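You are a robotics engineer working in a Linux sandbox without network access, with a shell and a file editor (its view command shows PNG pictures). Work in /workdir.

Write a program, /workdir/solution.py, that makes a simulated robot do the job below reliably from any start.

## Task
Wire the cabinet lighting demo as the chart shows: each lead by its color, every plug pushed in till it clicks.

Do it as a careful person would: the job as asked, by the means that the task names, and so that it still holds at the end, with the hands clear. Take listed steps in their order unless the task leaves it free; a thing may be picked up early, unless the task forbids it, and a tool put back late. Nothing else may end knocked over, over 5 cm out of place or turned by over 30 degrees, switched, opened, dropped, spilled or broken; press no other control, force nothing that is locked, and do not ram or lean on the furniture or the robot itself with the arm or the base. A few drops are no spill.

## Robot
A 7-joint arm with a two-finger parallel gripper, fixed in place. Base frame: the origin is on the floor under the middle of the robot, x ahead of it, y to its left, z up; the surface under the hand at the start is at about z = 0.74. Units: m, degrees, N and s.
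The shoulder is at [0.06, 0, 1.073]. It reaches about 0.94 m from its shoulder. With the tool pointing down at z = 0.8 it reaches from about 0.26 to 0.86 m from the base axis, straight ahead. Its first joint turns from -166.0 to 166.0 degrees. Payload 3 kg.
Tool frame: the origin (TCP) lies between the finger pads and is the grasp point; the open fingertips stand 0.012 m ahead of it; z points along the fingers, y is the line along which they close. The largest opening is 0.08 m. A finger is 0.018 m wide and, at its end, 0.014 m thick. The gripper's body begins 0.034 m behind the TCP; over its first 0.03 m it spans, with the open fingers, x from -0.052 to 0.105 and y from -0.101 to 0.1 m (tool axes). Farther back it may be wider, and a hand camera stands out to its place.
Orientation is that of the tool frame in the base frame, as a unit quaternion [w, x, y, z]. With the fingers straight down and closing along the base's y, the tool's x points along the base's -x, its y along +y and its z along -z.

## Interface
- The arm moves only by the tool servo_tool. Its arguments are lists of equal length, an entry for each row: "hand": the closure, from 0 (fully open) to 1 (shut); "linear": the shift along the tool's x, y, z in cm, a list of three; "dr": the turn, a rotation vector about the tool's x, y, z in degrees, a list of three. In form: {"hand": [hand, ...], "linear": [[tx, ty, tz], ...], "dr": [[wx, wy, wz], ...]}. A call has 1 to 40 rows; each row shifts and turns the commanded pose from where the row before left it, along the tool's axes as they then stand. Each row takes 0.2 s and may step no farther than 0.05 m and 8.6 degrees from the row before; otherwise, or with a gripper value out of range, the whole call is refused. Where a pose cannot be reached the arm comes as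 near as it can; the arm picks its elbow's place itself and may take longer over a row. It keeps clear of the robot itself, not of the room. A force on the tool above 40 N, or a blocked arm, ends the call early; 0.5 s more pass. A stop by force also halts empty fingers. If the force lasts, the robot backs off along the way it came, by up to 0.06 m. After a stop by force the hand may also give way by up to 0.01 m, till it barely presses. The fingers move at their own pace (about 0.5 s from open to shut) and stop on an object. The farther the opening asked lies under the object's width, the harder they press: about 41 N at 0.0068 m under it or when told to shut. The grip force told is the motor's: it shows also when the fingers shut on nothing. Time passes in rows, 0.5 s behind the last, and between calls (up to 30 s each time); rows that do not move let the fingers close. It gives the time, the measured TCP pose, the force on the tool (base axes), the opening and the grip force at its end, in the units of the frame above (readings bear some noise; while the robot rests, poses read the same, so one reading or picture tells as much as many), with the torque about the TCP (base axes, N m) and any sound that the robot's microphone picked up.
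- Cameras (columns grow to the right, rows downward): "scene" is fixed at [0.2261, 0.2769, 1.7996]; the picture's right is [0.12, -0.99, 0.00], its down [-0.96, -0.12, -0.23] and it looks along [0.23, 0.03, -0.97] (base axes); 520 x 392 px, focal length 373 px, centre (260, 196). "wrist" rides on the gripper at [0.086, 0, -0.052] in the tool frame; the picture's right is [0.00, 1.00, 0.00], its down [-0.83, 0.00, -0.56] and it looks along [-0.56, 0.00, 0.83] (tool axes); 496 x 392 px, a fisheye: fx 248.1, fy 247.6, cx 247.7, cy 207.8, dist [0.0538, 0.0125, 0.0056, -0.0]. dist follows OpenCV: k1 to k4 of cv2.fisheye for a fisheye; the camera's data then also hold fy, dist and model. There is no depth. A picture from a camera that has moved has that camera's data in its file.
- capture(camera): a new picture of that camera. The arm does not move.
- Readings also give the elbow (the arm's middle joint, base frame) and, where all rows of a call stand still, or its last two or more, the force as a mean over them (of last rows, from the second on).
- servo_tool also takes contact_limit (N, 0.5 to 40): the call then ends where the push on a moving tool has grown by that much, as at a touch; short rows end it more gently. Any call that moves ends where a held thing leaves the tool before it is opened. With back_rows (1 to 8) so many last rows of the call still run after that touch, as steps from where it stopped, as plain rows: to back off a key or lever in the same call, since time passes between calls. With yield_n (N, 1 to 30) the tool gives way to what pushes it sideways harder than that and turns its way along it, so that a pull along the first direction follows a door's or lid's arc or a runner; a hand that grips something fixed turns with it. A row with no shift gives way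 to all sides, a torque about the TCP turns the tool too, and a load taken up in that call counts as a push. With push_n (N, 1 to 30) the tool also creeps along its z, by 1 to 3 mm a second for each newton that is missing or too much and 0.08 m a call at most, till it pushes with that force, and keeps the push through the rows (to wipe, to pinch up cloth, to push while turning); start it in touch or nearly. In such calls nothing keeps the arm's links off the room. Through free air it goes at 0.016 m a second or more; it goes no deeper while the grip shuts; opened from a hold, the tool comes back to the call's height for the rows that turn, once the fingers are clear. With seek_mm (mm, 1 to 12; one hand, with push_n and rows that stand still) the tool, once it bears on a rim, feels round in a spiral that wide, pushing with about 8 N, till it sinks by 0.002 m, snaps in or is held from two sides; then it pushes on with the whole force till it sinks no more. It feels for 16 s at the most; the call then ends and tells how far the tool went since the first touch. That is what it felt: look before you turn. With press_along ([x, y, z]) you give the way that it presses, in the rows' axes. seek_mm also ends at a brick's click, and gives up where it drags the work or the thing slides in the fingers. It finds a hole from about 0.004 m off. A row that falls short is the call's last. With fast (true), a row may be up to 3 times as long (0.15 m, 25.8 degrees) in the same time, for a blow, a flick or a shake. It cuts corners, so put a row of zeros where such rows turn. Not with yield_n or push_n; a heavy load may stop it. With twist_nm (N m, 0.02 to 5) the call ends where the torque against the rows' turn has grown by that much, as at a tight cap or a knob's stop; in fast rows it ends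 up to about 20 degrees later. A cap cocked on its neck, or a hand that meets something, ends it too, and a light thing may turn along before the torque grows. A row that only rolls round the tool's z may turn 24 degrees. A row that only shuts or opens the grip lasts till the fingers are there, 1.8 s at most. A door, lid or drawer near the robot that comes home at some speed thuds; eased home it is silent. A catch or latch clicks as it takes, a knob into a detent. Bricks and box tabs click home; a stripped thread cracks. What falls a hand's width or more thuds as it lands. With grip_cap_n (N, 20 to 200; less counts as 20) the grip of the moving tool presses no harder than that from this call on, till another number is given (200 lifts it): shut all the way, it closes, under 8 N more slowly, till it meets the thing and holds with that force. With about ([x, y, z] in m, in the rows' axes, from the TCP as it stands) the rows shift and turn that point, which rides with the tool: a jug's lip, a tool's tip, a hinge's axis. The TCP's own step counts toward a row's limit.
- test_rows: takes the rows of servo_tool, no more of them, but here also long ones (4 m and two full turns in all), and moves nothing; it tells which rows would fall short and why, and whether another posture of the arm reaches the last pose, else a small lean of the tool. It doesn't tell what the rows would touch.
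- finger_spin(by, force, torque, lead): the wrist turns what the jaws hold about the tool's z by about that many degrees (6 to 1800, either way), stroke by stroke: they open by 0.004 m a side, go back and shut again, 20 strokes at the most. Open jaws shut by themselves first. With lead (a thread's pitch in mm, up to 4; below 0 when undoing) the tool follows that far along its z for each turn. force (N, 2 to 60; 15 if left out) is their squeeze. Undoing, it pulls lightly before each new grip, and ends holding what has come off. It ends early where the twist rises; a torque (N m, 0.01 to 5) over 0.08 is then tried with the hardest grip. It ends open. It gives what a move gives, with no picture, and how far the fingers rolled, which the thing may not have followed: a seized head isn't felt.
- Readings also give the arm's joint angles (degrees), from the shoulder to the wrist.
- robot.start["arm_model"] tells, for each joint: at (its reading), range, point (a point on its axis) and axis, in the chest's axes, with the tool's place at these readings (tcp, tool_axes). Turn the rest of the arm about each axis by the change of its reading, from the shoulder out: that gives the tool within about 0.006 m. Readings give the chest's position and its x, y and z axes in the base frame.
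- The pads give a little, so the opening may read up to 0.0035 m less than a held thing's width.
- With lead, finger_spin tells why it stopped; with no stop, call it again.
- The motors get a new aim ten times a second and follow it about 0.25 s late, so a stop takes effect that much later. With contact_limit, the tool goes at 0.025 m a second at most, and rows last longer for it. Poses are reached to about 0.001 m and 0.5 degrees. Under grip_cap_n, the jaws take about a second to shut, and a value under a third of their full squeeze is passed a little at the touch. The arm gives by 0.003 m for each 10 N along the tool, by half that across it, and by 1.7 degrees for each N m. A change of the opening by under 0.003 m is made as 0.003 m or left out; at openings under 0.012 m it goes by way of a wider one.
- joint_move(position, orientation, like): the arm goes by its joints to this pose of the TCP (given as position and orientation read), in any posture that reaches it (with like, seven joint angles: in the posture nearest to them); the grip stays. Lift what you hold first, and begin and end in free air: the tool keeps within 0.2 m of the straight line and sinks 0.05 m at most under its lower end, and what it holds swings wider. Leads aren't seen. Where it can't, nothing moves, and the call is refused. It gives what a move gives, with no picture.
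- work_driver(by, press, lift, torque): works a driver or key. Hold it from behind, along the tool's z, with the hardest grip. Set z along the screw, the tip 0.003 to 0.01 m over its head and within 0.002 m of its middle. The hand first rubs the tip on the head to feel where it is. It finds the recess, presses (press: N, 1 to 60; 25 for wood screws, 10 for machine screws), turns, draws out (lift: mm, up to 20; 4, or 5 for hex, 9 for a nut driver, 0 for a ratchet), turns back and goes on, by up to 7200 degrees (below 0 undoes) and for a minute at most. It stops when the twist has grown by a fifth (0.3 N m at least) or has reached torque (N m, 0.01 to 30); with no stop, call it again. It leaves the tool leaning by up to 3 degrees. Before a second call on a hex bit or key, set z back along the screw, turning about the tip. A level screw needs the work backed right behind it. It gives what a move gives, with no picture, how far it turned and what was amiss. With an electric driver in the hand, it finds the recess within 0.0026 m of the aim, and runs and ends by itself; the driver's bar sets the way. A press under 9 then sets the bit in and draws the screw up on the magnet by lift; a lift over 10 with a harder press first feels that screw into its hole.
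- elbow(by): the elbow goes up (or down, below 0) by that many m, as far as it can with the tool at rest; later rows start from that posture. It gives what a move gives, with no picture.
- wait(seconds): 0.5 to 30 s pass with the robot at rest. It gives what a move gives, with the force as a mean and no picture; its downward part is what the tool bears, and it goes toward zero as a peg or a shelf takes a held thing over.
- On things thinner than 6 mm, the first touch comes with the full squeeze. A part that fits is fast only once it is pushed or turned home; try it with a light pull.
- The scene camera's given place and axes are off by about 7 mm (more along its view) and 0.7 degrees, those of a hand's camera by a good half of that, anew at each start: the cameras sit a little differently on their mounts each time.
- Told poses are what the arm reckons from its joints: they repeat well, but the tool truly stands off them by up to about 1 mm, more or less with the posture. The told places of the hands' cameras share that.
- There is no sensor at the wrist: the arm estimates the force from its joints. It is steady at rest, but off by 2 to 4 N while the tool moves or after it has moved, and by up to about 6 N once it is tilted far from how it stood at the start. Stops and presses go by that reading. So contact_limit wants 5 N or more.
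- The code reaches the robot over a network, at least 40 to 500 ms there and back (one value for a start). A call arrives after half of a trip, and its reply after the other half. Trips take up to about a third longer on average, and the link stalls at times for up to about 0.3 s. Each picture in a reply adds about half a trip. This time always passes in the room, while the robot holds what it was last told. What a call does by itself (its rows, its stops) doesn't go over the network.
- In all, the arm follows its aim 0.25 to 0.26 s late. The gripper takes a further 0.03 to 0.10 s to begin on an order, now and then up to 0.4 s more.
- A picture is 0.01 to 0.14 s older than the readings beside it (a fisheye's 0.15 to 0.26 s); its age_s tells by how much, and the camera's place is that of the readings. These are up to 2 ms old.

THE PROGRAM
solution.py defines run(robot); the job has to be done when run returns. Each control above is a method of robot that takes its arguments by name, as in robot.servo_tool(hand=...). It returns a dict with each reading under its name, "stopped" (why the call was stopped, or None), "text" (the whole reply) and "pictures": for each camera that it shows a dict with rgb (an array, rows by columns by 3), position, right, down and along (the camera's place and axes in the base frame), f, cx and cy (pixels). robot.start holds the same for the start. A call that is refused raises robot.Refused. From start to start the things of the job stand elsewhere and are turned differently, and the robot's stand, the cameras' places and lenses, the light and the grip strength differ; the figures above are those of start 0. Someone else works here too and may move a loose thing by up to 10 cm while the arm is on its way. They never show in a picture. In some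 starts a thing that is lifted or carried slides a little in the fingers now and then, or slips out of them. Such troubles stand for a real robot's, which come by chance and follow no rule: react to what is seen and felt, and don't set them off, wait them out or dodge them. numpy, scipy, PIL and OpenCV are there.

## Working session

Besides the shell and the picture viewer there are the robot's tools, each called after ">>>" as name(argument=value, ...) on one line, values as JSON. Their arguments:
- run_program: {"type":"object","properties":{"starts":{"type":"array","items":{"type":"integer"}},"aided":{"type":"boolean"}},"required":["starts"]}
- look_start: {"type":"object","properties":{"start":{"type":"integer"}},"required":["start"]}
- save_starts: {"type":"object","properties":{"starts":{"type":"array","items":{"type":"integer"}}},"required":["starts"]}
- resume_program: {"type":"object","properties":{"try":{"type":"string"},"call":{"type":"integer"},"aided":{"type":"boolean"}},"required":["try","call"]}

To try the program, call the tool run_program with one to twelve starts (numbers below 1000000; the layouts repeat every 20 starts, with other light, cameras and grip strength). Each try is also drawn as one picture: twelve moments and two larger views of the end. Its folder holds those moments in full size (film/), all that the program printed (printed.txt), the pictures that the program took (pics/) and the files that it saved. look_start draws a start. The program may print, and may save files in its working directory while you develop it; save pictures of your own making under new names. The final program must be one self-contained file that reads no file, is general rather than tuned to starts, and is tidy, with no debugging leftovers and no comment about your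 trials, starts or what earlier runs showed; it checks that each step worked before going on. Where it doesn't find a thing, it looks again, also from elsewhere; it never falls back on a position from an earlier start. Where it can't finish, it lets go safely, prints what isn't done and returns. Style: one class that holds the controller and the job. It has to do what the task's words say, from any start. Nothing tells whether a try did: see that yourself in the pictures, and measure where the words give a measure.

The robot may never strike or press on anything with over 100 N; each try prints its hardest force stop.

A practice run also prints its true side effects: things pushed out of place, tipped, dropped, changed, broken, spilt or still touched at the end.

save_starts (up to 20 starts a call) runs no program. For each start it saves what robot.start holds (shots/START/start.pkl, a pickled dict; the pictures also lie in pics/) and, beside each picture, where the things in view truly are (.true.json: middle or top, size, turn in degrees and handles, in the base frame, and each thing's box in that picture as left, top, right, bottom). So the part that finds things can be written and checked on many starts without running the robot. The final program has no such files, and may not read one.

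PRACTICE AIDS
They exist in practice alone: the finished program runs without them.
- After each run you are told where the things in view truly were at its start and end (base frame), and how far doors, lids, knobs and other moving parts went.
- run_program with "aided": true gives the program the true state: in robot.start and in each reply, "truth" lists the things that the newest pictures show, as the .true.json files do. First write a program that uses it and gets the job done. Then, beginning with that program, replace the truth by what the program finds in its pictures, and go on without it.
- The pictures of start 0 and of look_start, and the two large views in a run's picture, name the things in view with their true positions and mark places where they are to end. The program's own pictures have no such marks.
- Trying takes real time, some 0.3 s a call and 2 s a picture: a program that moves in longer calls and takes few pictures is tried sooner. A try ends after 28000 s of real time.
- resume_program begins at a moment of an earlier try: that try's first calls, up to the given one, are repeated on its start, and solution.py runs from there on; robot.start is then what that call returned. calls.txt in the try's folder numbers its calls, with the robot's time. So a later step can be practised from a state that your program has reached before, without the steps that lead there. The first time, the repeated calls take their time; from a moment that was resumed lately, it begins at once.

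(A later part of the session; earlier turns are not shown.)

>>> run_program(starts=[1201,1202,1206,1209,1211,1213,1214,1219,1216,1217,1207,1204])

```text
start 1201: the program ran to its end; ended at 1019 s after 705 calls; force stops 0; side effects: none; picture: runs/039_start1201/film.png
truly, at the start (base frame, m): purple lead middle [0.226, 0.387, 0.743]; purple plug middle [0.266, 0.497, 0.746], turned -40.0 degrees; purple plug middle [0.327, 0.446, 0.746], turned -40.0 degrees; yellow lead middle [0.144, 0.545, 0.743]; yellow plug middle [0.206, 0.644, 0.746], turned -52.0 degrees; yellow plug middle [0.255, 0.581, 0.746], turned -52.0 degrees; orange lead middle [0.376, 0.298, 0.743]; orange plug middle [0.428, 0.403, 0.746], turned -46.0 degrees; orange plug middle [0.483, 0.345, 0.746], turned -46.0 degrees; red lead middle [0.655, 0.051, 0.743]; red plug middle [0.725, 0.144, 0.746], turned -57.0 degrees; red plug middle [0.768, 0.077, 0.746], turned -57.0 degrees; green lead middle [0.464, 0.224, 0.743]; green plug middle [0.51, 0.331, 0.746], turned -43.0 degrees; green plug middle [0.568, 0.276, 0.746], turned -43.0 degrees; blue lead middle [0.431, 0.099, 0.742]
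truly, at the end (base frame, m): purple lead middle [0.304, 0.479, 0.752]; purple plug middle [0.287, 0.626, 0.77], turned -45.0 degrees; purple plug middle [0.453, 0.46, 0.769], turned -45.0 degrees; yellow lead middle [0.309, 0.452, 0.755]; yellow plug middle [0.354, 0.559, 0.77], turned -45.0 degrees; yellow plug middle [0.42, 0.493, 0.77], turned -45.0 degrees; orange lead middle [0.441, 0.319, 0.755]; orange plug middle [0.486, 0.427, 0.77], turned -45.0 degrees; orange plug middle [0.551, 0.362, 0.77], turned -44.0 degrees; red lead middle [0.606, 0.18, 0.757]; red plug middle [0.583, 0.331, 0.77], turned -45.0 degrees; red plug middle [0.757, 0.156, 0.77], turned -45.0 degrees; green lead middle [0.641, 0.15, 0.752]; green plug middle [0.614, 0.299, 0.77], turned -45.0 degrees; green plug middle [0.795, 0.117, 0.769], turned -47.0 degrees; blue lead middle [0.6, 0.162, 0.754]
All twelve plugs clicked in as the chart shows and are still home.

start 1202: the program ran to its end; ended at 1051 s after 606 calls; force stops 0; side effects: none; picture: runs/039_start1202/film.png
truly, at the start (base frame, m): purple lead middle [0.195, 0.421, 0.743]; purple plug middle [0.273, 0.508, 0.746], turned -62.0 degrees; purple plug middle [0.311, 0.437, 0.746], turned -62.0 degrees; yellow lead middle [0.134, 0.525, 0.743]; yellow plug middle [0.204, 0.618, 0.746], turned -57.0 degrees; yellow plug middle [0.248, 0.551, 0.746], turned -57.0 degrees; orange lead middle [0.302, 0.299, 0.743]; orange plug middle [0.364, 0.398, 0.746], turned -53.0 degrees; orange plug middle [0.413, 0.334, 0.746], turned -53.0 degrees; red lead middle [0.553, -0.016, 0.742]; red plug middle [0.642, 0.059, 0.746], turned -71.0 degrees; red plug middle [0.669, -0.016, 0.746], turned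 -71.0 degrees; green lead middle [0.391, 0.244, 0.743]; green plug middle [0.479, 0.321, 0.746], turned -69.0 degrees; green plug middle [0.508, 0.246, 0.746], turned -69.0 degrees; blue lead middle [0.502, 0.076, 0.743]
truly, at the end (base frame, m): purple lead middle [0.305, 0.478, 0.755]; purple plug middle [0.287, 0.626, 0.77], turned -45.0 degrees; purple plug middle [0.453, 0.46, 0.771], turned -45.0 degrees; yellow lead middle [0.309, 0.452, 0.755]; yellow plug middle [0.354, 0.559, 0.77], turned -45.0 degrees; yellow plug middle [0.42, 0.493, 0.77], turned -45.0 degrees; orange lead middle [0.445, 0.316, 0.755]; orange plug middle [0.486, 0.427, 0.77], turned -45.0 degrees; orange plug middle [0.551, 0.362, 0.77], turned -45.0 degrees; red lead middle [0.606, 0.179, 0.758]; red plug middle [0.582, 0.331, 0.77], turned -45.0 degrees; red plug middle [0.757, 0.156, 0.77], turned -45.0 degrees; green lead middle [0.643, 0.146, 0.757]; green plug middle [0.613, 0.299, 0.769], turned -45.0 degrees; green plug middle [0.796, 0.117, 0.77], turned -45.0 degrees; blue lead middle [0.608, 0.154, 0.752]
All twelve plugs clicked in as the chart shows and are still home.

start 1206: the program ran to its end; ended at 1056 s after 711 calls; force stops 0; side effects: none; picture: runs/039_start1206/film.png
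truly, at the start (base frame, m): purple lead middle [0.265, 0.493, 0.744]; purple plug middle [0.351, 0.573, 0.746], turned -64.0 degrees; purple plug middle [0.381, 0.499, 0.746], turned -69.0 degrees; yellow lead middle [0.225, 0.583, 0.744]; yellow plug middle [0.227, 0.703, 0.746], turned -19.0 degrees; yellow plug middle [0.299, 0.67, 0.746], turned -23.0 degrees; orange lead middle [0.368, 0.454, 0.743]; orange plug middle [0.442, 0.544, 0.746], turned -60.0 degrees; orange plug middle [0.483, 0.475, 0.746], turned -60.0 degrees; red lead middle [0.635, 0.04, 0.742]; red plug middle [0.684, 0.146, 0.746], turned -45.0 degrees; red plug middle [0.741, 0.09, 0.746], turned -45.0 degrees; green lead middle [0.585, 0.245, 0.743]; green plug middle [0.582, 0.362, 0.746], turned -19.0 degrees; green plug middle [0.658, 0.337, 0.746], turned -18.0 degrees; blue lead middle [0.571, 0.165, 0.744]
truly, at the end (base frame, m): purple lead middle [0.376, 0.548, 0.755]; purple plug middle [0.358, 0.697, 0.77], turned -44.0 degrees; purple plug middle [0.524, 0.531, 0.77], turned -46.0 degrees; yellow lead middle [0.379, 0.523, 0.755]; yellow plug middle [0.425, 0.63, 0.77], turned -45.0 degrees; yellow plug middle [0.49, 0.564, 0.77], turned -45.0 degrees; orange lead middle [0.512, 0.39, 0.755]; orange plug middle [0.557, 0.498, 0.77], turned -45.0 degrees; orange plug middle [0.622, 0.432, 0.77], turned -45.0 degrees; red lead middle [0.675, 0.253, 0.757]; red plug middle [0.653, 0.401, 0.77], turned -45.0 degrees; red plug middle [0.828, 0.227, 0.77], turned -45.0 degrees; green lead middle [0.717, 0.212, 0.76]; green plug middle [0.685, 0.37, 0.77], turned -43.0 degrees; green plug middle [0.866, 0.188, 0.771], turned -47.0 degrees; blue lead middle [0.695, 0.214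, 0.753]
All twelve plugs clicked in as the chart shows and are still home.

start 1209: the program ran to its end; ended at 905 s after 626 calls; force stops 0; side effects: none; picture: runs/039_start1209/film.png
truly, at the start (base frame, m): purple lead middle [0.278, 0.401, 0.743]; purple plug middle [0.361, 0.492, 0.746], turned -74.0 degrees; purple plug middle [0.383, 0.415, 0.746], turned -74.0 degrees; yellow lead middle [0.177, 0.411, 0.743]; yellow plug middle [0.22, 0.519, 0.746], turned -42.0 degrees; yellow plug middle [0.28, 0.466, 0.746], turned -42.0 degrees; orange lead middle [0.371, 0.335, 0.743]; orange plug middle [0.469, 0.399, 0.746], turned -77.0 degrees; orange plug middle [0.487, 0.321, 0.746], turned -77.0 degrees; red lead middle [0.733, -0.056, 0.743]; red plug middle [0.749, 0.059, 0.746], turned -28.0 degrees; red plug middle [0.82, 0.021, 0.746], turned -28.0 degrees; green lead middle [0.52, 0.178, 0.743]; green plug middle [0.575, 0.28, 0.746], turned -48.0 degrees; green plug middle [0.628, 0.22, 0.746], turned -48.0 degrees; blue lead middle [0.601, 0.032, 0.743]
truly, at the end (base frame, m): purple lead middle [0.346, 0.438, 0.755]; purple plug middle [0.322, 0.591, 0.77], turned -45.0 degrees; purple plug middle [0.488, 0.425, 0.77], turned -45.0 degrees; yellow lead middle [0.344, 0.416, 0.755]; yellow plug middle [0.389, 0.524, 0.77], turned -45.0 degrees; yellow plug middle [0.455, 0.458, 0.77], turned -45.0 degrees; orange lead middle [0.476, 0.284, 0.753]; orange plug middle [0.522, 0.392, 0.77], turned -45.0 degrees; orange plug middle [0.586, 0.326, 0.769], turned -45.0 degrees; red lead middle [0.641, 0.144, 0.758]; red plug middle [0.618, 0.295, 0.77], turned -45.0 degrees; red plug middle [0.792, 0.121, 0.77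], turned -45.0 degrees; green lead middle [0.678, 0.111, 0.757]; green plug middle [0.649, 0.264, 0.77], turned -45.0 degrees; green plug middle [0.831, 0.082, 0.77], turned -44.0 degrees; blue lead middle [0.645, 0.119, 0.751]
All twelve plugs clicked in as the chart shows and are still home.

start 1211: the program ran to its end; ended at 726 s after 501 calls; force stops 0; side effects: none; picture: runs/039_start1211/film.png
truly, at the start (base frame, m): purple lead middle [0.282, 0.438, 0.743]; purple plug middle [0.348, 0.534, 0.746], turned -55.0 degrees; purple plug middle [0.394, 0.469, 0.746], turned -55.0 degrees; yellow lead middle [0.118, 0.509, 0.743]; yellow plug middle [0.217, 0.57, 0.746], turned -79.0 degrees; yellow plug middle [0.233, 0.492, 0.746], turned -79.0 degrees; orange lead middle [0.382, 0.329, 0.743]; orange plug middle [0.427, 0.437, 0.746], turned -43.0 degrees; orange plug middle [0.486, 0.383, 0.746], turned -43.0 degrees; red lead middle [0.646, 0.045, 0.743]; red plug middle [0.701, 0.147, 0.746], turned -48.0 degrees; red plug middle [0.754, 0.087, 0.746], turned -48.0 degrees; green lead middle [0.45, 0.257, 0.743]; green plug middle [0.514, 0.354, 0.746], turned -53.0 degrees; green plug middle [0.562, 0.29, 0.746], turned -53.0 degrees; blue lead middle [0.545, 0.153, 0.743]
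truly, at the end (base frame, m): purple lead middle [0.34, 0.513, 0.755]; purple plug middle [0.322, 0.662, 0.77], turned -45.0 degrees; purple plug middle [0.488, 0.495, 0.77], turned -45.0 degrees; yellow lead middle [0.343, 0.488, 0.757]; yellow plug middle [0.389, 0.594, 0.771], turned -45.0 degrees; yellow plug middle [0.454, 0.529, 0.771], turned -47.0 degrees; orange lead middle [0.476, 0.355, 0.755]; orange plug middle [0.522, 0.462, 0.77], turned -45.0 degrees; orange plug middle [0.587, 0.397, 0.77], turned -45.0 degrees; red lead middle [0.641, 0.215, 0.757]; red plug middle [0.618, 0.366, 0.77], turned -45.0 degrees; red plug middle [0.792, 0.191, 0.77], turned -45.0 degrees; green lead middle [0.677, 0.183, 0.759]; green plug middle [0.648, 0.335, 0.771], turned -46.0 degrees; green plug middle [0.831, 0.152, 0.771], turned -45.0 degrees; blue lead middle [0.642, 0.191, 0.752]
All twelve plugs clicked in as the chart shows and are still home.

start 1213: the program ran to its end; ended at 1039 s after 539 calls; force stops 0; side effects: none; picture: runs/039_start1213/film.png
truly, at the start (base frame, m): purple lead middle [0.353, 0.331, 0.743]; purple plug middle [0.434, 0.415, 0.746], turned -64.0 degrees; purple plug middle [0.469, 0.343, 0.746], turned -64.0 degrees; yellow lead middle [0.193, 0.35, 0.742]; yellow plug middle [0.258, 0.447, 0.746], turned -54.0 degrees; yellow plug middle [0.305, 0.383, 0.746], turned -54.0 degrees; orange lead middle [0.502, 0.211, 0.743]; orange plug middle [0.532, 0.324, 0.746], turned -35.0 degrees; orange plug middle [0.597, 0.278, 0.746], turned -35.0 degrees; red lead middle [0.666, -0.126, 0.742]; red plug middle [0.745, -0.04, 0.746], turned -63.0 degrees; red plug middle [0.781, -0.111, 0.746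], turned -63.0 degrees; green lead middle [0.57, 0.102, 0.743]; green plug middle [0.632, 0.196, 0.746], turned -48.0 degrees; green plug middle [0.685, 0.137, 0.746], turned -48.0 degrees; blue lead middle [0.54, -0.012, 0.741]
truly, at the end (base frame, m): purple lead middle [0.411, 0.371, 0.754]; purple plug middle [0.393, 0.52, 0.77], turned -45.0 degrees; purple plug middle [0.559, 0.354, 0.77], turned -45.0 degrees; yellow lead middle [0.415, 0.346, 0.755]; yellow plug middle [0.46, 0.453, 0.77], turned -45.0 degrees; yellow plug middle [0.526, 0.387, 0.77], turned -45.0 degrees; orange lead middle [0.547, 0.214, 0.755]; orange plug middle [0.592, 0.321, 0.77], turned -45.0 degrees; orange plug middle [0.657, 0.256, 0.77], turned -45.0 degrees; red lead middle [0.712, 0.073, 0.759]; red plug middle [0.689, 0.225, 0.77], turned -45.0 degrees; red plug middle [0.863, 0.05, 0.77], turned -45.0 degrees; green lead middle [0.747, 0.042, 0.757]; green plug middle [0.72, 0.193, 0.77], turned -45.0 degrees; green plug middle [0.902, 0.011, 0.77], turned -45.0 degrees; blue lead middle [0.707, 0.055, 0.753]
All twelve plugs clicked in as the chart shows and are still home.

start 1214: the program ran to its end; ended at 1222 s after 647 calls; force stops 0; side effects: none; picture: runs/039_start1214/film.png
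truly, at the start (base frame, m): purple lead middle [0.27, 0.396, 0.743]; purple plug middle [0.335, 0.503, 0.746], turned -69.0 degrees; purple plug middle [0.364, 0.428, 0.746], turned -69.0 degrees; yellow lead middle [0.179, 0.384, 0.743]; yellow plug middle [0.177, 0.501, 0.746], turned -19.0 degrees; yellow plug middle [0.252, 0.475, 0.746], turned -19.0 degrees; orange lead middle [0.416, 0.246, 0.743]; orange plug middle [0.422, 0.363, 0.746], turned -23.0 degrees; orange plug middle [0.496, 0.331, 0.746], turned -23.0 degrees; red lead middle [0.729, -0.045, 0.743]; red plug middle [0.78, 0.06, 0.746], turned -46.0 degrees; red plug middle [0.836, 0.002, 0.746], turned -46.0 degrees; green lead middle [0.521, 0.179, 0.743]; green plug middle [0.57, 0.285, 0.746], turned -45.0 degrees; green plug middle [0.627, 0.229, 0.746], turned -45.0 degrees; blue lead middle [0.616, 0.071, 0.743]
truly, at the end (base frame, m): purple lead middle [0.348, 0.438, 0.755]; purple plug middle [0.322, 0.591, 0.77], turned -45.0 degrees; purple plug middle [0.488, 0.425, 0.77], turned -45.0 degrees; yellow lead middle [0.345, 0.416, 0.755]; yellow plug middle [0.39, 0.524, 0.77], turned -45.0 degrees; yellow plug middle [0.455, 0.458, 0.77], turned -45.0 degrees; orange lead middle [0.479, 0.282, 0.755]; orange plug middle [0.522, 0.392, 0.77], turned -45.0 degrees; orange plug middle [0.587, 0.326, 0.77], turned -45.0 degrees; red lead middle [0.64, 0.145, 0.758]; red plug middle [0.618, 0.295, 0.77], turned -45.0 degrees; red plug middle [0.792, 0.121, 0.77], turned -45.0 degrees; green lead middle [0.68, 0.109, 0.758]; green plug middle [0.649, 0.264, 0.77], turned -45.0 degrees; green plug middle [0.831, 0.082, 0.77], turned -45.0 degrees; blue lead middle [0.645, 0.116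, 0.753]
All twelve plugs clicked in as the chart shows and are still home.

start 1219: the program ran to its end; ended at 2353 s after 1611 calls; force stops 0; side effects: none; picture: runs/039_start1219/film.png
truly, at the start (base frame, m): purple lead middle [0.26, 0.33, 0.743]; purple plug middle [0.344, 0.411, 0.746], turned -66.0 degrees; purple plug middle [0.377, 0.338, 0.746], turned -66.0 degrees; yellow lead middle [0.137, 0.391, 0.742]; yellow plug middle [0.231, 0.46, 0.746], turned -74.0 degrees; yellow plug middle [0.253, 0.383, 0.746], turned -74.0 degrees; orange lead middle [0.41, 0.2, 0.743]; orange plug middle [0.438, 0.313, 0.746], turned -34.0 degrees; orange plug middle [0.504, 0.269, 0.746], turned -34.0 degrees; red lead middle [0.795, -0.092, 0.743]; red plug middle [0.786, 0.024, 0.746], turned -16.0 degrees; red plug middle [0.863, 0.003, 0.746], turned -15.0 degrees; green lead middle [0.55, 0.15, 0.743]; green plug middle [0.584, 0.261, 0.746], turned -37.0 degrees; green plug middle [0.648, 0.213, 0.746], turned -37.0 degrees; blue lead middle [0.603, 0.041, 0.743]
truly, at the end (base frame, m): purple lead middle [0.376, 0.407, 0.753]; purple plug middle [0.358, 0.556, 0.77], turned -45.0 degrees; purple plug middle [0.524, 0.389, 0.77], turned -45.0 degrees; yellow lead middle [0.381, 0.382, 0.752]; yellow plug middle [0.424, 0.488, 0.769], turned -46.0 degrees; yellow plug middle [0.49, 0.423, 0.77], turned -48.0 degrees; orange lead middle [0.509, 0.252, 0.755]; orange plug middle [0.556, 0.356, 0.771], turned -47.0 degrees; orange plug middle [0.621, 0.292, 0.77], turned -47.0 degrees; red lead middle [0.677, 0.148, 0.772]; red plug middle [0.828, 0.085, 0.771], turned 35.0 degrees; red plug middle [0.653, 0.26, 0.77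], turned 140.0 degrees; green lead middle [0.713, 0.076, 0.759]; green plug middle [0.684, 0.229, 0.77], turned -45.0 degrees; green plug middle [0.867, 0.046, 0.77], turned -45.0 degrees; blue lead middle [0.683, 0.08, 0.753]
All twelve plugs clicked in as the chart shows and are still home.

start 1216: the program ran to its end; ended at 947 s after 632 calls; force stops 0; side effects: none; picture: runs/039_start1216/film.png
truly, at the start (base frame, m): purple lead middle [0.365, 0.255, 0.743]; purple plug middle [0.419, 0.357, 0.746], turned -52.0 degrees; purple plug middle [0.474, 0.3, 0.746], turned -50.0 degrees; yellow lead middle [0.273, 0.485, 0.743]; yellow plug middle [0.288, 0.601, 0.746], turned -27.0 degrees; yellow plug middle [0.359, 0.564, 0.746], turned -27.0 degrees; orange lead middle [0.416, 0.283, 0.743]; orange plug middle [0.499, 0.365, 0.746], turned -66.0 degrees; orange plug middle [0.531, 0.29, 0.746], turned -62.0 degrees; red lead middle [0.808, -0.045, 0.743]; red plug middle [0.799, 0.071, 0.746], turned -16.0 degrees; red plug middle [0.876, 0.05, 0.746], turned -16.0 degrees; green lead middle [0.555, 0.231, 0.743]; green plug middle [0.622, 0.326, 0.746], turned -56.0 degrees; green plug middle [0.668, 0.26, 0.746], turned -56.0 degrees; blue lead middle [0.618, 0.066, 0.743]
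truly, at the end (base frame, m): purple lead middle [0.411, 0.442, 0.755]; purple plug middle [0.393, 0.591, 0.77], turned -45.0 degrees; purple plug middle [0.559, 0.425, 0.77], turned -45.0 degrees; yellow lead middle [0.415, 0.416, 0.755]; yellow plug middle [0.46, 0.524, 0.77], turned -45.0 degrees; yellow plug middle [0.526, 0.458, 0.77], turned -45.0 degrees; orange lead middle [0.549, 0.282, 0.755]; orange plug middle [0.592, 0.391, 0.77], turned -45.0 degrees; orange plug middle [0.657, 0.326, 0.77], turned -45.0 degrees; red lead middle [0.712, 0.144, 0.758]; red plug middle [0.689, 0.295, 0.77], turned -45.0 degrees; red plug middle [0.863, 0.121, 0.771], turned -45.0 degrees; green lead middle [0.748, 0.112, 0.758]; green plug middle [0.719, 0.264, 0.77], turned -46.0 degrees; green plug middle [0.902, 0.082, 0.77], turned -45.0 degrees; blue lead middle [0.713, 0.12, 0.753]
All twelve plugs clicked in as the chart shows and are still home.

start 1217: the program ran to its end; ended at 1071 s after 576 calls; force stops 0; side effects: none; picture: runs/039_start1217/film.png
truly, at the start (base frame, m): purple lead middle [0.274, 0.485, 0.744]; purple plug middle [0.357, 0.568, 0.746], turned -68.0 degrees; purple plug middle [0.387, 0.494, 0.746], turned -68.0 degrees; yellow lead middle [0.185, 0.422, 0.742]; yellow plug middle [0.231, 0.529, 0.746], turned -43.0 degrees; yellow plug middle [0.289, 0.474, 0.746], turned -43.0 degrees; orange lead middle [0.376, 0.305, 0.744]; orange plug middle [0.424, 0.412, 0.746], turned -48.0 degrees; orange plug middle [0.481, 0.354, 0.746], turned -46.0 degrees; red lead middle [0.585, 0.082, 0.744]; red plug middle [0.69, 0.134, 0.746], turned -84.0 degrees; red plug middle [0.699, 0.054, 0.746], turned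 -83.0 degrees; green lead middle [0.412, 0.326, 0.743]; green plug middle [0.486, 0.419, 0.746], turned -59.0 degrees; green plug middle [0.522, 0.348, 0.746], turned -54.0 degrees; blue lead middle [0.546, 0.082, 0.742]
truly, at the end (base frame, m): purple lead middle [0.341, 0.512, 0.754]; purple plug middle [0.322, 0.662, 0.77], turned -45.0 degrees; purple plug middle [0.488, 0.496, 0.77], turned -45.0 degrees; yellow lead middle [0.345, 0.487, 0.755]; yellow plug middle [0.389, 0.594, 0.77], turned -45.0 degrees; yellow plug middle [0.455, 0.529, 0.77], turned -45.0 degrees; orange lead middle [0.479, 0.352, 0.755]; orange plug middle [0.522, 0.462, 0.77], turned -45.0 degrees; orange plug middle [0.587, 0.397, 0.77], turned -45.0 degrees; red lead middle [0.641, 0.218, 0.758]; red plug middle [0.618, 0.366, 0.77], turned -45.0 degrees; red plug middle [0.792, 0.191, 0.77], turned -45.0 degrees; green lead middle [0.678, 0.182, 0.758]; green plug middle [0.649, 0.335, 0.77], turned -45.0 degrees; green plug middle [0.831, 0.152, 0.77], turned -45.0 degrees; blue lead middle [0.647, 0.187, 0.753]
All twelve plugs clicked in as the chart shows and are still home.

start 1207: the program ran to its end; ended at 1000 s after 679 calls; force stops 0; side effects: none; picture: runs/039_start1207/film.png
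truly, at the start (base frame, m): purple lead middle [0.313, 0.391, 0.743]; purple plug middle [0.359, 0.51, 0.746], turned -31.0 degrees; purple plug middle [0.413, 0.434, 0.746], turned -42.0 degrees; yellow lead middle [0.234, 0.597, 0.743]; yellow plug middle [0.322, 0.674, 0.746], turned -69.0 degrees; yellow plug middle [0.351, 0.599, 0.746], turned -69.0 degrees; orange lead middle [0.398, 0.339, 0.743]; orange plug middle [0.463, 0.431, 0.746], turned -52.0 degrees; orange plug middle [0.512, 0.372, 0.746], turned -57.0 degrees; red lead middle [0.787, 0.026, 0.743]; red plug middle [0.774, 0.142, 0.746], turned -14.0 degrees; red plug middle [0.852, 0.122, 0.746], turned -14.0 degrees; green lead middle [0.514, 0.32, 0.743]; green plug middle [0.593, 0.411, 0.746], turned -65.0 degrees; green plug middle [0.626, 0.338, 0.746], turned -65.0 degrees; blue lead middle [0.607, 0.068, 0.742]
truly, at the end (base frame, m): purple lead middle [0.409, 0.515, 0.759]; purple plug middle [0.393, 0.662, 0.77], turned -45.0 degrees; purple plug middle [0.559, 0.495, 0.77], turned -45.0 degrees; yellow lead middle [0.419, 0.483, 0.754]; yellow plug middle [0.46, 0.594, 0.77], turned -45.0 degrees; yellow plug middle [0.526, 0.529, 0.77], turned -45.0 degrees; orange lead middle [0.548, 0.355, 0.754]; orange plug middle [0.592, 0.462, 0.77], turned -45.0 degrees; orange plug middle [0.657, 0.397, 0.77], turned -45.0 degrees; red lead middle [0.711, 0.215, 0.757]; red plug middle [0.689, 0.366, 0.77], turned -44.0 degrees; red plug middle [0.863, 0.191, 0.77], turned -46.0 degrees; green lead middle [0.749, 0.182, 0.758]; green plug middle [0.72, 0.335, 0.77], turned -45.0 degrees; green plug middle [0.902, 0.152, 0.77], turned -44.0 degrees; blue lead middle [0.712, 0.191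, 0.752]
All twelve plugs clicked in as the chart shows and are still home.

start 1204: the program ran to its end; ended at 1273 s after 677 calls; force stops 0; side effects: none; picture: runs/039_start1204/film.png
truly, at the start (base frame, m): purple lead middle [0.352, 0.385, 0.743]; purple plug middle [0.398, 0.49, 0.746], turned -42.0 degrees; purple plug middle [0.459, 0.438, 0.746], turned -45.0 degrees; yellow lead middle [0.243, 0.357, 0.741]; yellow plug middle [0.252, 0.474, 0.746], turned -23.0 degrees; yellow plug middle [0.33, 0.435, 0.748], turned -29.0 degrees; orange lead middle [0.429, 0.256, 0.744]; orange plug middle [0.51, 0.343, 0.746], turned -63.0 degrees; orange plug middle [0.544, 0.269, 0.746], turned -62.0 degrees; red lead middle [0.73, -0.076, 0.743]; red plug middle [0.785, 0.026, 0.746], turned -48.0 degrees; red plug middle [0.838, -0.033, 0.746], turned -48.0 degrees; green lead middle [0.517, 0.236, 0.743]; green plug middle [0.599, 0.318, 0.746], turned -65.0 degrees; green plug middle [0.633, 0.245, 0.746], turned -65.0 degrees; blue lead middle [0.566, 0.072, 0.743]
truly, at the end (base frame, m): purple lead middle [0.41, 0.443, 0.754]; purple plug middle [0.393, 0.591, 0.77], turned -45.0 degrees; purple plug middle [0.559, 0.425, 0.77], turned -45.0 degrees; yellow lead middle [0.415, 0.416, 0.755]; yellow plug middle [0.46, 0.524, 0.77], turned -45.0 degrees; yellow plug middle [0.526, 0.458, 0.77], turned -45.0 degrees; orange lead middle [0.55, 0.281, 0.755]; orange plug middle [0.592, 0.392, 0.77], turned -45.0 degrees; orange plug middle [0.657, 0.326, 0.77], turned -45.0 degrees; red lead middle [0.709, 0.145, 0.758]; red plug middle [0.689, 0.295, 0.77], turned -44.0 degrees; red plug middle [0.862, 0.121, 0.77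], turned -48.0 degrees; green lead middle [0.745, 0.115, 0.758]; green plug middle [0.72, 0.264, 0.77], turned -45.0 degrees; green plug middle [0.902, 0.082, 0.77], turned -46.0 degrees; blue lead middle [0.711, 0.121, 0.753]
All twelve plugs clicked in as the chart shows and are still home.
```

```bash
cd /workdir; dev/sum.sh 039 14 | cut -c1-170 | head -120
```

```text
== 039_start1201 real 1025 cpu 29 tows 5 rakes 0 asides 3 pushes 12 seeks 1 OK
*** Trying again: dropped on purpose.
*** Trying again: dropped on purpose.
*** Trying again: dropped on purpose.
*** Trying again: dropped on purpose.
 STOP t548 row 8: F chg aske w 0.011 F [-0.5, -0.1, -0.1] [ 0.791 -0.028 0.039]
 STOP t664 row 3: F chg aske w 0.011 F [-1.0, 0.6, 0.6] [ 0.654 -0.115 0.022]
 seat 11 v101 [-1.2 -1.5 -0.2] b-1 fit 0.87 rel 2.70
 seat 11 v113 [-1.2 -1.1 -0.2] b-2 fit 0.88 rel 2.27
 push [ 0.1 8.9 -0.1] -> [ 0.5 9.7 -0.2] 3.0s [ -3. -19. 6.] NO SNAP
== 039_start1202 real 950 cpu 20 tows 1 rakes 0 asides 3 pushes 11 seeks 4 OK
*** Trying again: dropped on purpose.
*** Trying again: dropped on purpose.
 STOP t276 row 7: F chg aske w 0.011 F [-1.4, -0.7, -1.0] [ 0.735 -0.028 0.039]
*** Trying again: dropped on purpose.
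*** Trying again: dropped on purpose.
 STOP t680 row 8: F chg aske w 0.011 F [-1.6, -1.5, 0.1] [ 0.305 -0.029 0.04 ]
 hold v83 d [ 0.3 -0.1 0.9] [-0. -1.4 0.2] fit 0.39 w 0.011 F [ 1. -1. -1.]
 STOP t899 row 8: F chg aske w 0.011 F [-0.4, -1.0, -0.6] [ 0.488 -0.036 0.041]
 seek [0.3 1. 0.6] -> [0. 3.7 1.8] 11.1s [ 2. -10. -1.] NO SNAP
 push [0. 3.7 1.8] -> [0.1 3.7 1.7] 2.7s [ 1. -2. -4.] NO SNAP
 hold v84 d [0.7 0.1 1.8] [ 0.1 7.1 -0. ] fit 0.67 w 0.0109 F [-1. -2. -1.]
 seat 7 v90 [-0.4 -1.4 -0.1] b-0 fit 0.88 rel 2.07
 seat 7 v98 [-0.2 -1.2 -0.1] b-0 fit 0.89 rel 1.92
 push [0.3 8.8 0.1] -> [ 0.1 9.5 -0. ] 3.3s [ 1. -1. -2.] NO SNAP
  ... 14
== 039_start1204 real 1183 cpu 24 tows 3 rakes 0 asides 3 pushes 12 seeks 2 OK
*** Trying again: dropped on purpose.
*** Trying again: dropped on purpose.
 hover v51 [-0.8 -0.5 2.9] [-2. -2. -2.] fit 0.78
 hold v52 d [0.2 2. 0.4] [ 0. -5.8 -0. ] fit 0.83 w 0.0109 F [-0. -2. 0.]
*** Trying again: the green plug sits too askew in the fingers.
 STOP t605 row 7: F chg aske w 0.0109 F [-0.9, 0.2, 1.9] [ 0.79 -0.1 0.017]
 STOP t654 row 8: F chg aske w 0.0111 F [-2.5, -0.7, 1.5] [ 0.792 -0.028 0.039]
 seek [-0. 1.3 -0.1] -> [-0.8 6. 0.4] 17.7s [ 0. -9. 1.] NO SNAP
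 STOP t763 row 7: F chg aske w 0.0111 F [-1.5, -2.1, 1.1] [ 0.736 -0.028 0.039]
 hold v68 d [-0.2 1.7 0.1] [ 0. 5.1 -0.4] fit 0.89 w 0.0113 F [ 2. -2. 1.]
*** Trying again: dropped on purpose.
*** Trying again: dropped on purpose.
 push [ 0.8 10.2 -0.2] -> [ 2.1 10.9 -0.5] 2.9s [ -2. -20. 5.] NO SNAP
  ... 13
== 039_start1206 real 1136 cpu 28 tows 6 rakes 0 asides 1 pushes 11 seeks 4 OK
 STOP t104 row 11: F chg ask w 0.024 F [-1.8, -1.7, 4.6] [ 0.227 -0.202 0.016]
*** Trying again: the fingers met something on their way down.
*** Trying again: dropped on purpose.
 STOP t386 row 8: F chg aske w 0.0111 F [0.3, -0.7, 2.2] [ 0.166 -0.029 0.04 ]
*** Trying again: dropped on purpose.
*** Trying again: dropped on purpose.
 STOP t537 row 9: F chg aske w 0.0111 F [0.2, -1.9, 5.0] [ 0.736 -0.026 0.041]
*** Trying again: dropped on purpose.
 STOP t645 row 8: F chg aske w 0.0111 F [0.8, -1.7, 1.7] [ 0.533 -0.028 0.04 ]
 STOP t807 row 6: F chg aske w 0.0111 F [2.5, -2.8, 1.5] [ 0.791 -0.029 0.039]
 take (0.550 -0.063 b71 f0.60 s0.75) v90 -> 6 cord 40 {'green': 176, 'blue': 44} None
 take (0.550 -0.063 b71 f0.60 s0.75) v90 -> None cord 40 {'green': 176, 'blue': 44} None
 STOP t844 row 22: F chg ask w 0.0018 F [1.0, 4.0, 3.3] [ 0.73 -0.142 0.016]
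 seat 11 v96 [-1.1 -0.8 -0.2] b-2 fit 0.88 rel 1.74
  ... 19
== 039_start1207 real 1028 cpu 23 tows 4 rakes 0 asides 3 pushes 11 seeks 2 OK
 STOP t164 row 7: F chg aske w 0.0111 F [0.4, 2.0, 2.0] [ 0.738 -0.027 0.04 ]
*** Trying again: dropped on purpose.
 STOP t301 row 6: F chg aske w 0.0366 F [-0.1, 0.9, 1.7] [ 0.203 -0.199 0.027]
*** Trying again: the fingers met something on their way down.
*** Trying again: dropped on purpose.
*** Trying again: dropped on purpose.
 STOP t633 row 8: F chg aske w 0.0111 F [1.0, -1.5, -0.6] [ 0.793 -0.03 0.042]
 hold v74 d [ 2.2 2.8 -0.5] [-0.1 6.7 -0.1] fit 0.85 w 0.0111 F [0. 1. 1.]
 STOP t761 row 10: F chg ask w 0.0274 F [1.7, 0.8, 0.7] [ 0.15 -0.151 0.021]
*** Trying again: the fingers met something on their way down.
 hold v94 d [ 2.2 2.7 -0.2] [ 0.1 -1.3 0.1] fit 0.87 w 0.0111 F [ 2. 1. -0.]
 seat 5 v101 [-0.6 -0.6 -0.2] b-0 fit 0.89 rel 1.22
 seat 5 v108 [-0.6 -0.6 -0.1] b0 fit 0.89 rel 1.26
 push [2.2 9.4 0. ] -> [ 2.3 9.8 -0. ] 2.9s [-1. 0. 2.] NO SNAP
  ... 14
== 039_start1209 real 867 cpu 21 tows 2 rakes 0 asides 3 pushes 13 seeks 1 OK
*** Trying again: dropped on purpose.
*** Trying again: dropped on purpose.
*** Trying again: dropped on purpose.
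*** Trying again: dropped on purpose.
 STOP t739 row 6: F chg aske w 0.011 F [-0.2, -0.1, -1.8] [ 0.736 -0.029 0.04 ]
 seat 8 v92 [-0.5 -1.4 -0.3] b-1 fit 0.88 rel 1.89
 seat 5 v95 [ 0. -1.7 -0.2] b-0 fit 0.87 rel 2.04
 seat 5 v101 [-0.2 -1.8 -0.2] b-0 fit 0.87 rel 2.12
 push [-0. 8.2 -0.2] -> [ 0. 8.9 -0.2] 2.8s [-1. 0. 0.] NO SNAP
 seat 5 v102 [-0. -0.9 -0.1] b0 fit 0.88 rel 1.21
 seat 8 v103 [-0.4 -1.2 -0.2] b-1 fit 0.90 rel 1.72
 push [ 0.1 8.8 -0.1] -> [ 0.5 9.7 -0.3] 3.1s [ -5. -19. 5.] NO SNAP
 seat 8 v108 [-0.4 -0.6 -0.3] b-0 fit 0.90 rel 1.15
 seat 5 v111 [-0.3 -0.8 -0.3] b0 fit 0.88 rel 1.09
  ... 14
== 039_start1211 real 724 cpu 16 tows 0 rakes 0 asides 3 pushes 7 seeks 5 OK
*** Trying again: dropped on purpose.
 STOP t178 row 8: F chg aske w 0.0112 F [0.2, -2.6, 2.9] [ 0.736 -0.027 0.04 ]
*** Trying again: dropped on purpose.
 STOP t302 row 8: F chg aske w 0.0112 F [0.2, 0.7, 2.4] [ 0.533 -0.027 0.039]
 STOP t349 row 7: F chg aske w 0.0112 F [-0.4, -2.1, 1.0] [ 0.791 -0.029 0.04 ]
*** Trying again: dropped on purpose.
*** Trying again: dropped on purpose.
 STOP t643 row 9: F chg aske w 0.0112 F [0.7, -0.2, 2.5] [ 0.165 -0.028 0.04 ]
 STOP t678 row 7: F chg aske w 0.0112 F [-0.8, -2.1, 2.6] [ 0.259 -0.029 0.04 ]
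== 039_start1213 real 954 cpu 17 tows 0 rakes 0 asides 4 pushes 11 seeks 3 OK
*** Trying again: dropped on purpose.
*** Trying again: dropped on purpose.
*** Trying again: dropped on purpose.
*** Trying again: dropped on purpose.
 hover v72 [-2.4 0.6 -1. ] [ 1. 11. 1.] fit 0.44
 STOP t841 row 9: F chg aske w 0.0112 F [1.7, 1.3, 2.4] [ 0.489 -0.036 0.037]
 seek [-0.1 1.1 0.1] -> [-0.9 3.9 2.5] 8.7s [-1. -7. 2.] NO SNAP
 push [-0.9 3.9 2.5] -> [-0.4 5.5 2.1] 3.4s [1. 2. 3.] NO SNAP
 STOP t855 row 4: F chg aske w 0.0112 F [-1.9, -4.3, 2.2] [ 0.487 -0.035 0.039]
 STOP t925 row 7: F chg aske w 0.0112 F [-1.2, -0.5, 2.0] [ 0.576 -0.029 0.039]
== 039_start1214 real 1152 cpu 22 tows 4 rakes 0 asides 4 pushes 9 seeks 3 OK
*** Trying again: dropped on purpose.
 STOP t234 row 11: F chg ask w 0.0112 F [2.1, -0.5, 1.0] [ 0.622 -0.109 0.016]
 STOP t277 row 6: F chg aske w 0.0112 F [-0.1, 1.3, -0.7] [ 0.532 -0.028 0.038]
*** Trying again: dropped on purpose.
 STOP t508 row 7: F chg aske w 0.0112 F [1.9, 3.3, -2.1] [ 0.305 -0.028 0.039]
*** Trying again: dropped on purpose.
*** Trying again: dropped on purpose.
 take (0.687 -0.035 b-2 f0.88 s0.86) v84 -> 11 cord 27 {'red': 88} None
 take (0.687 -0.035 b-2 f0.88 s0.86) v84 -> None cord 27 {'red': 88} None
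```

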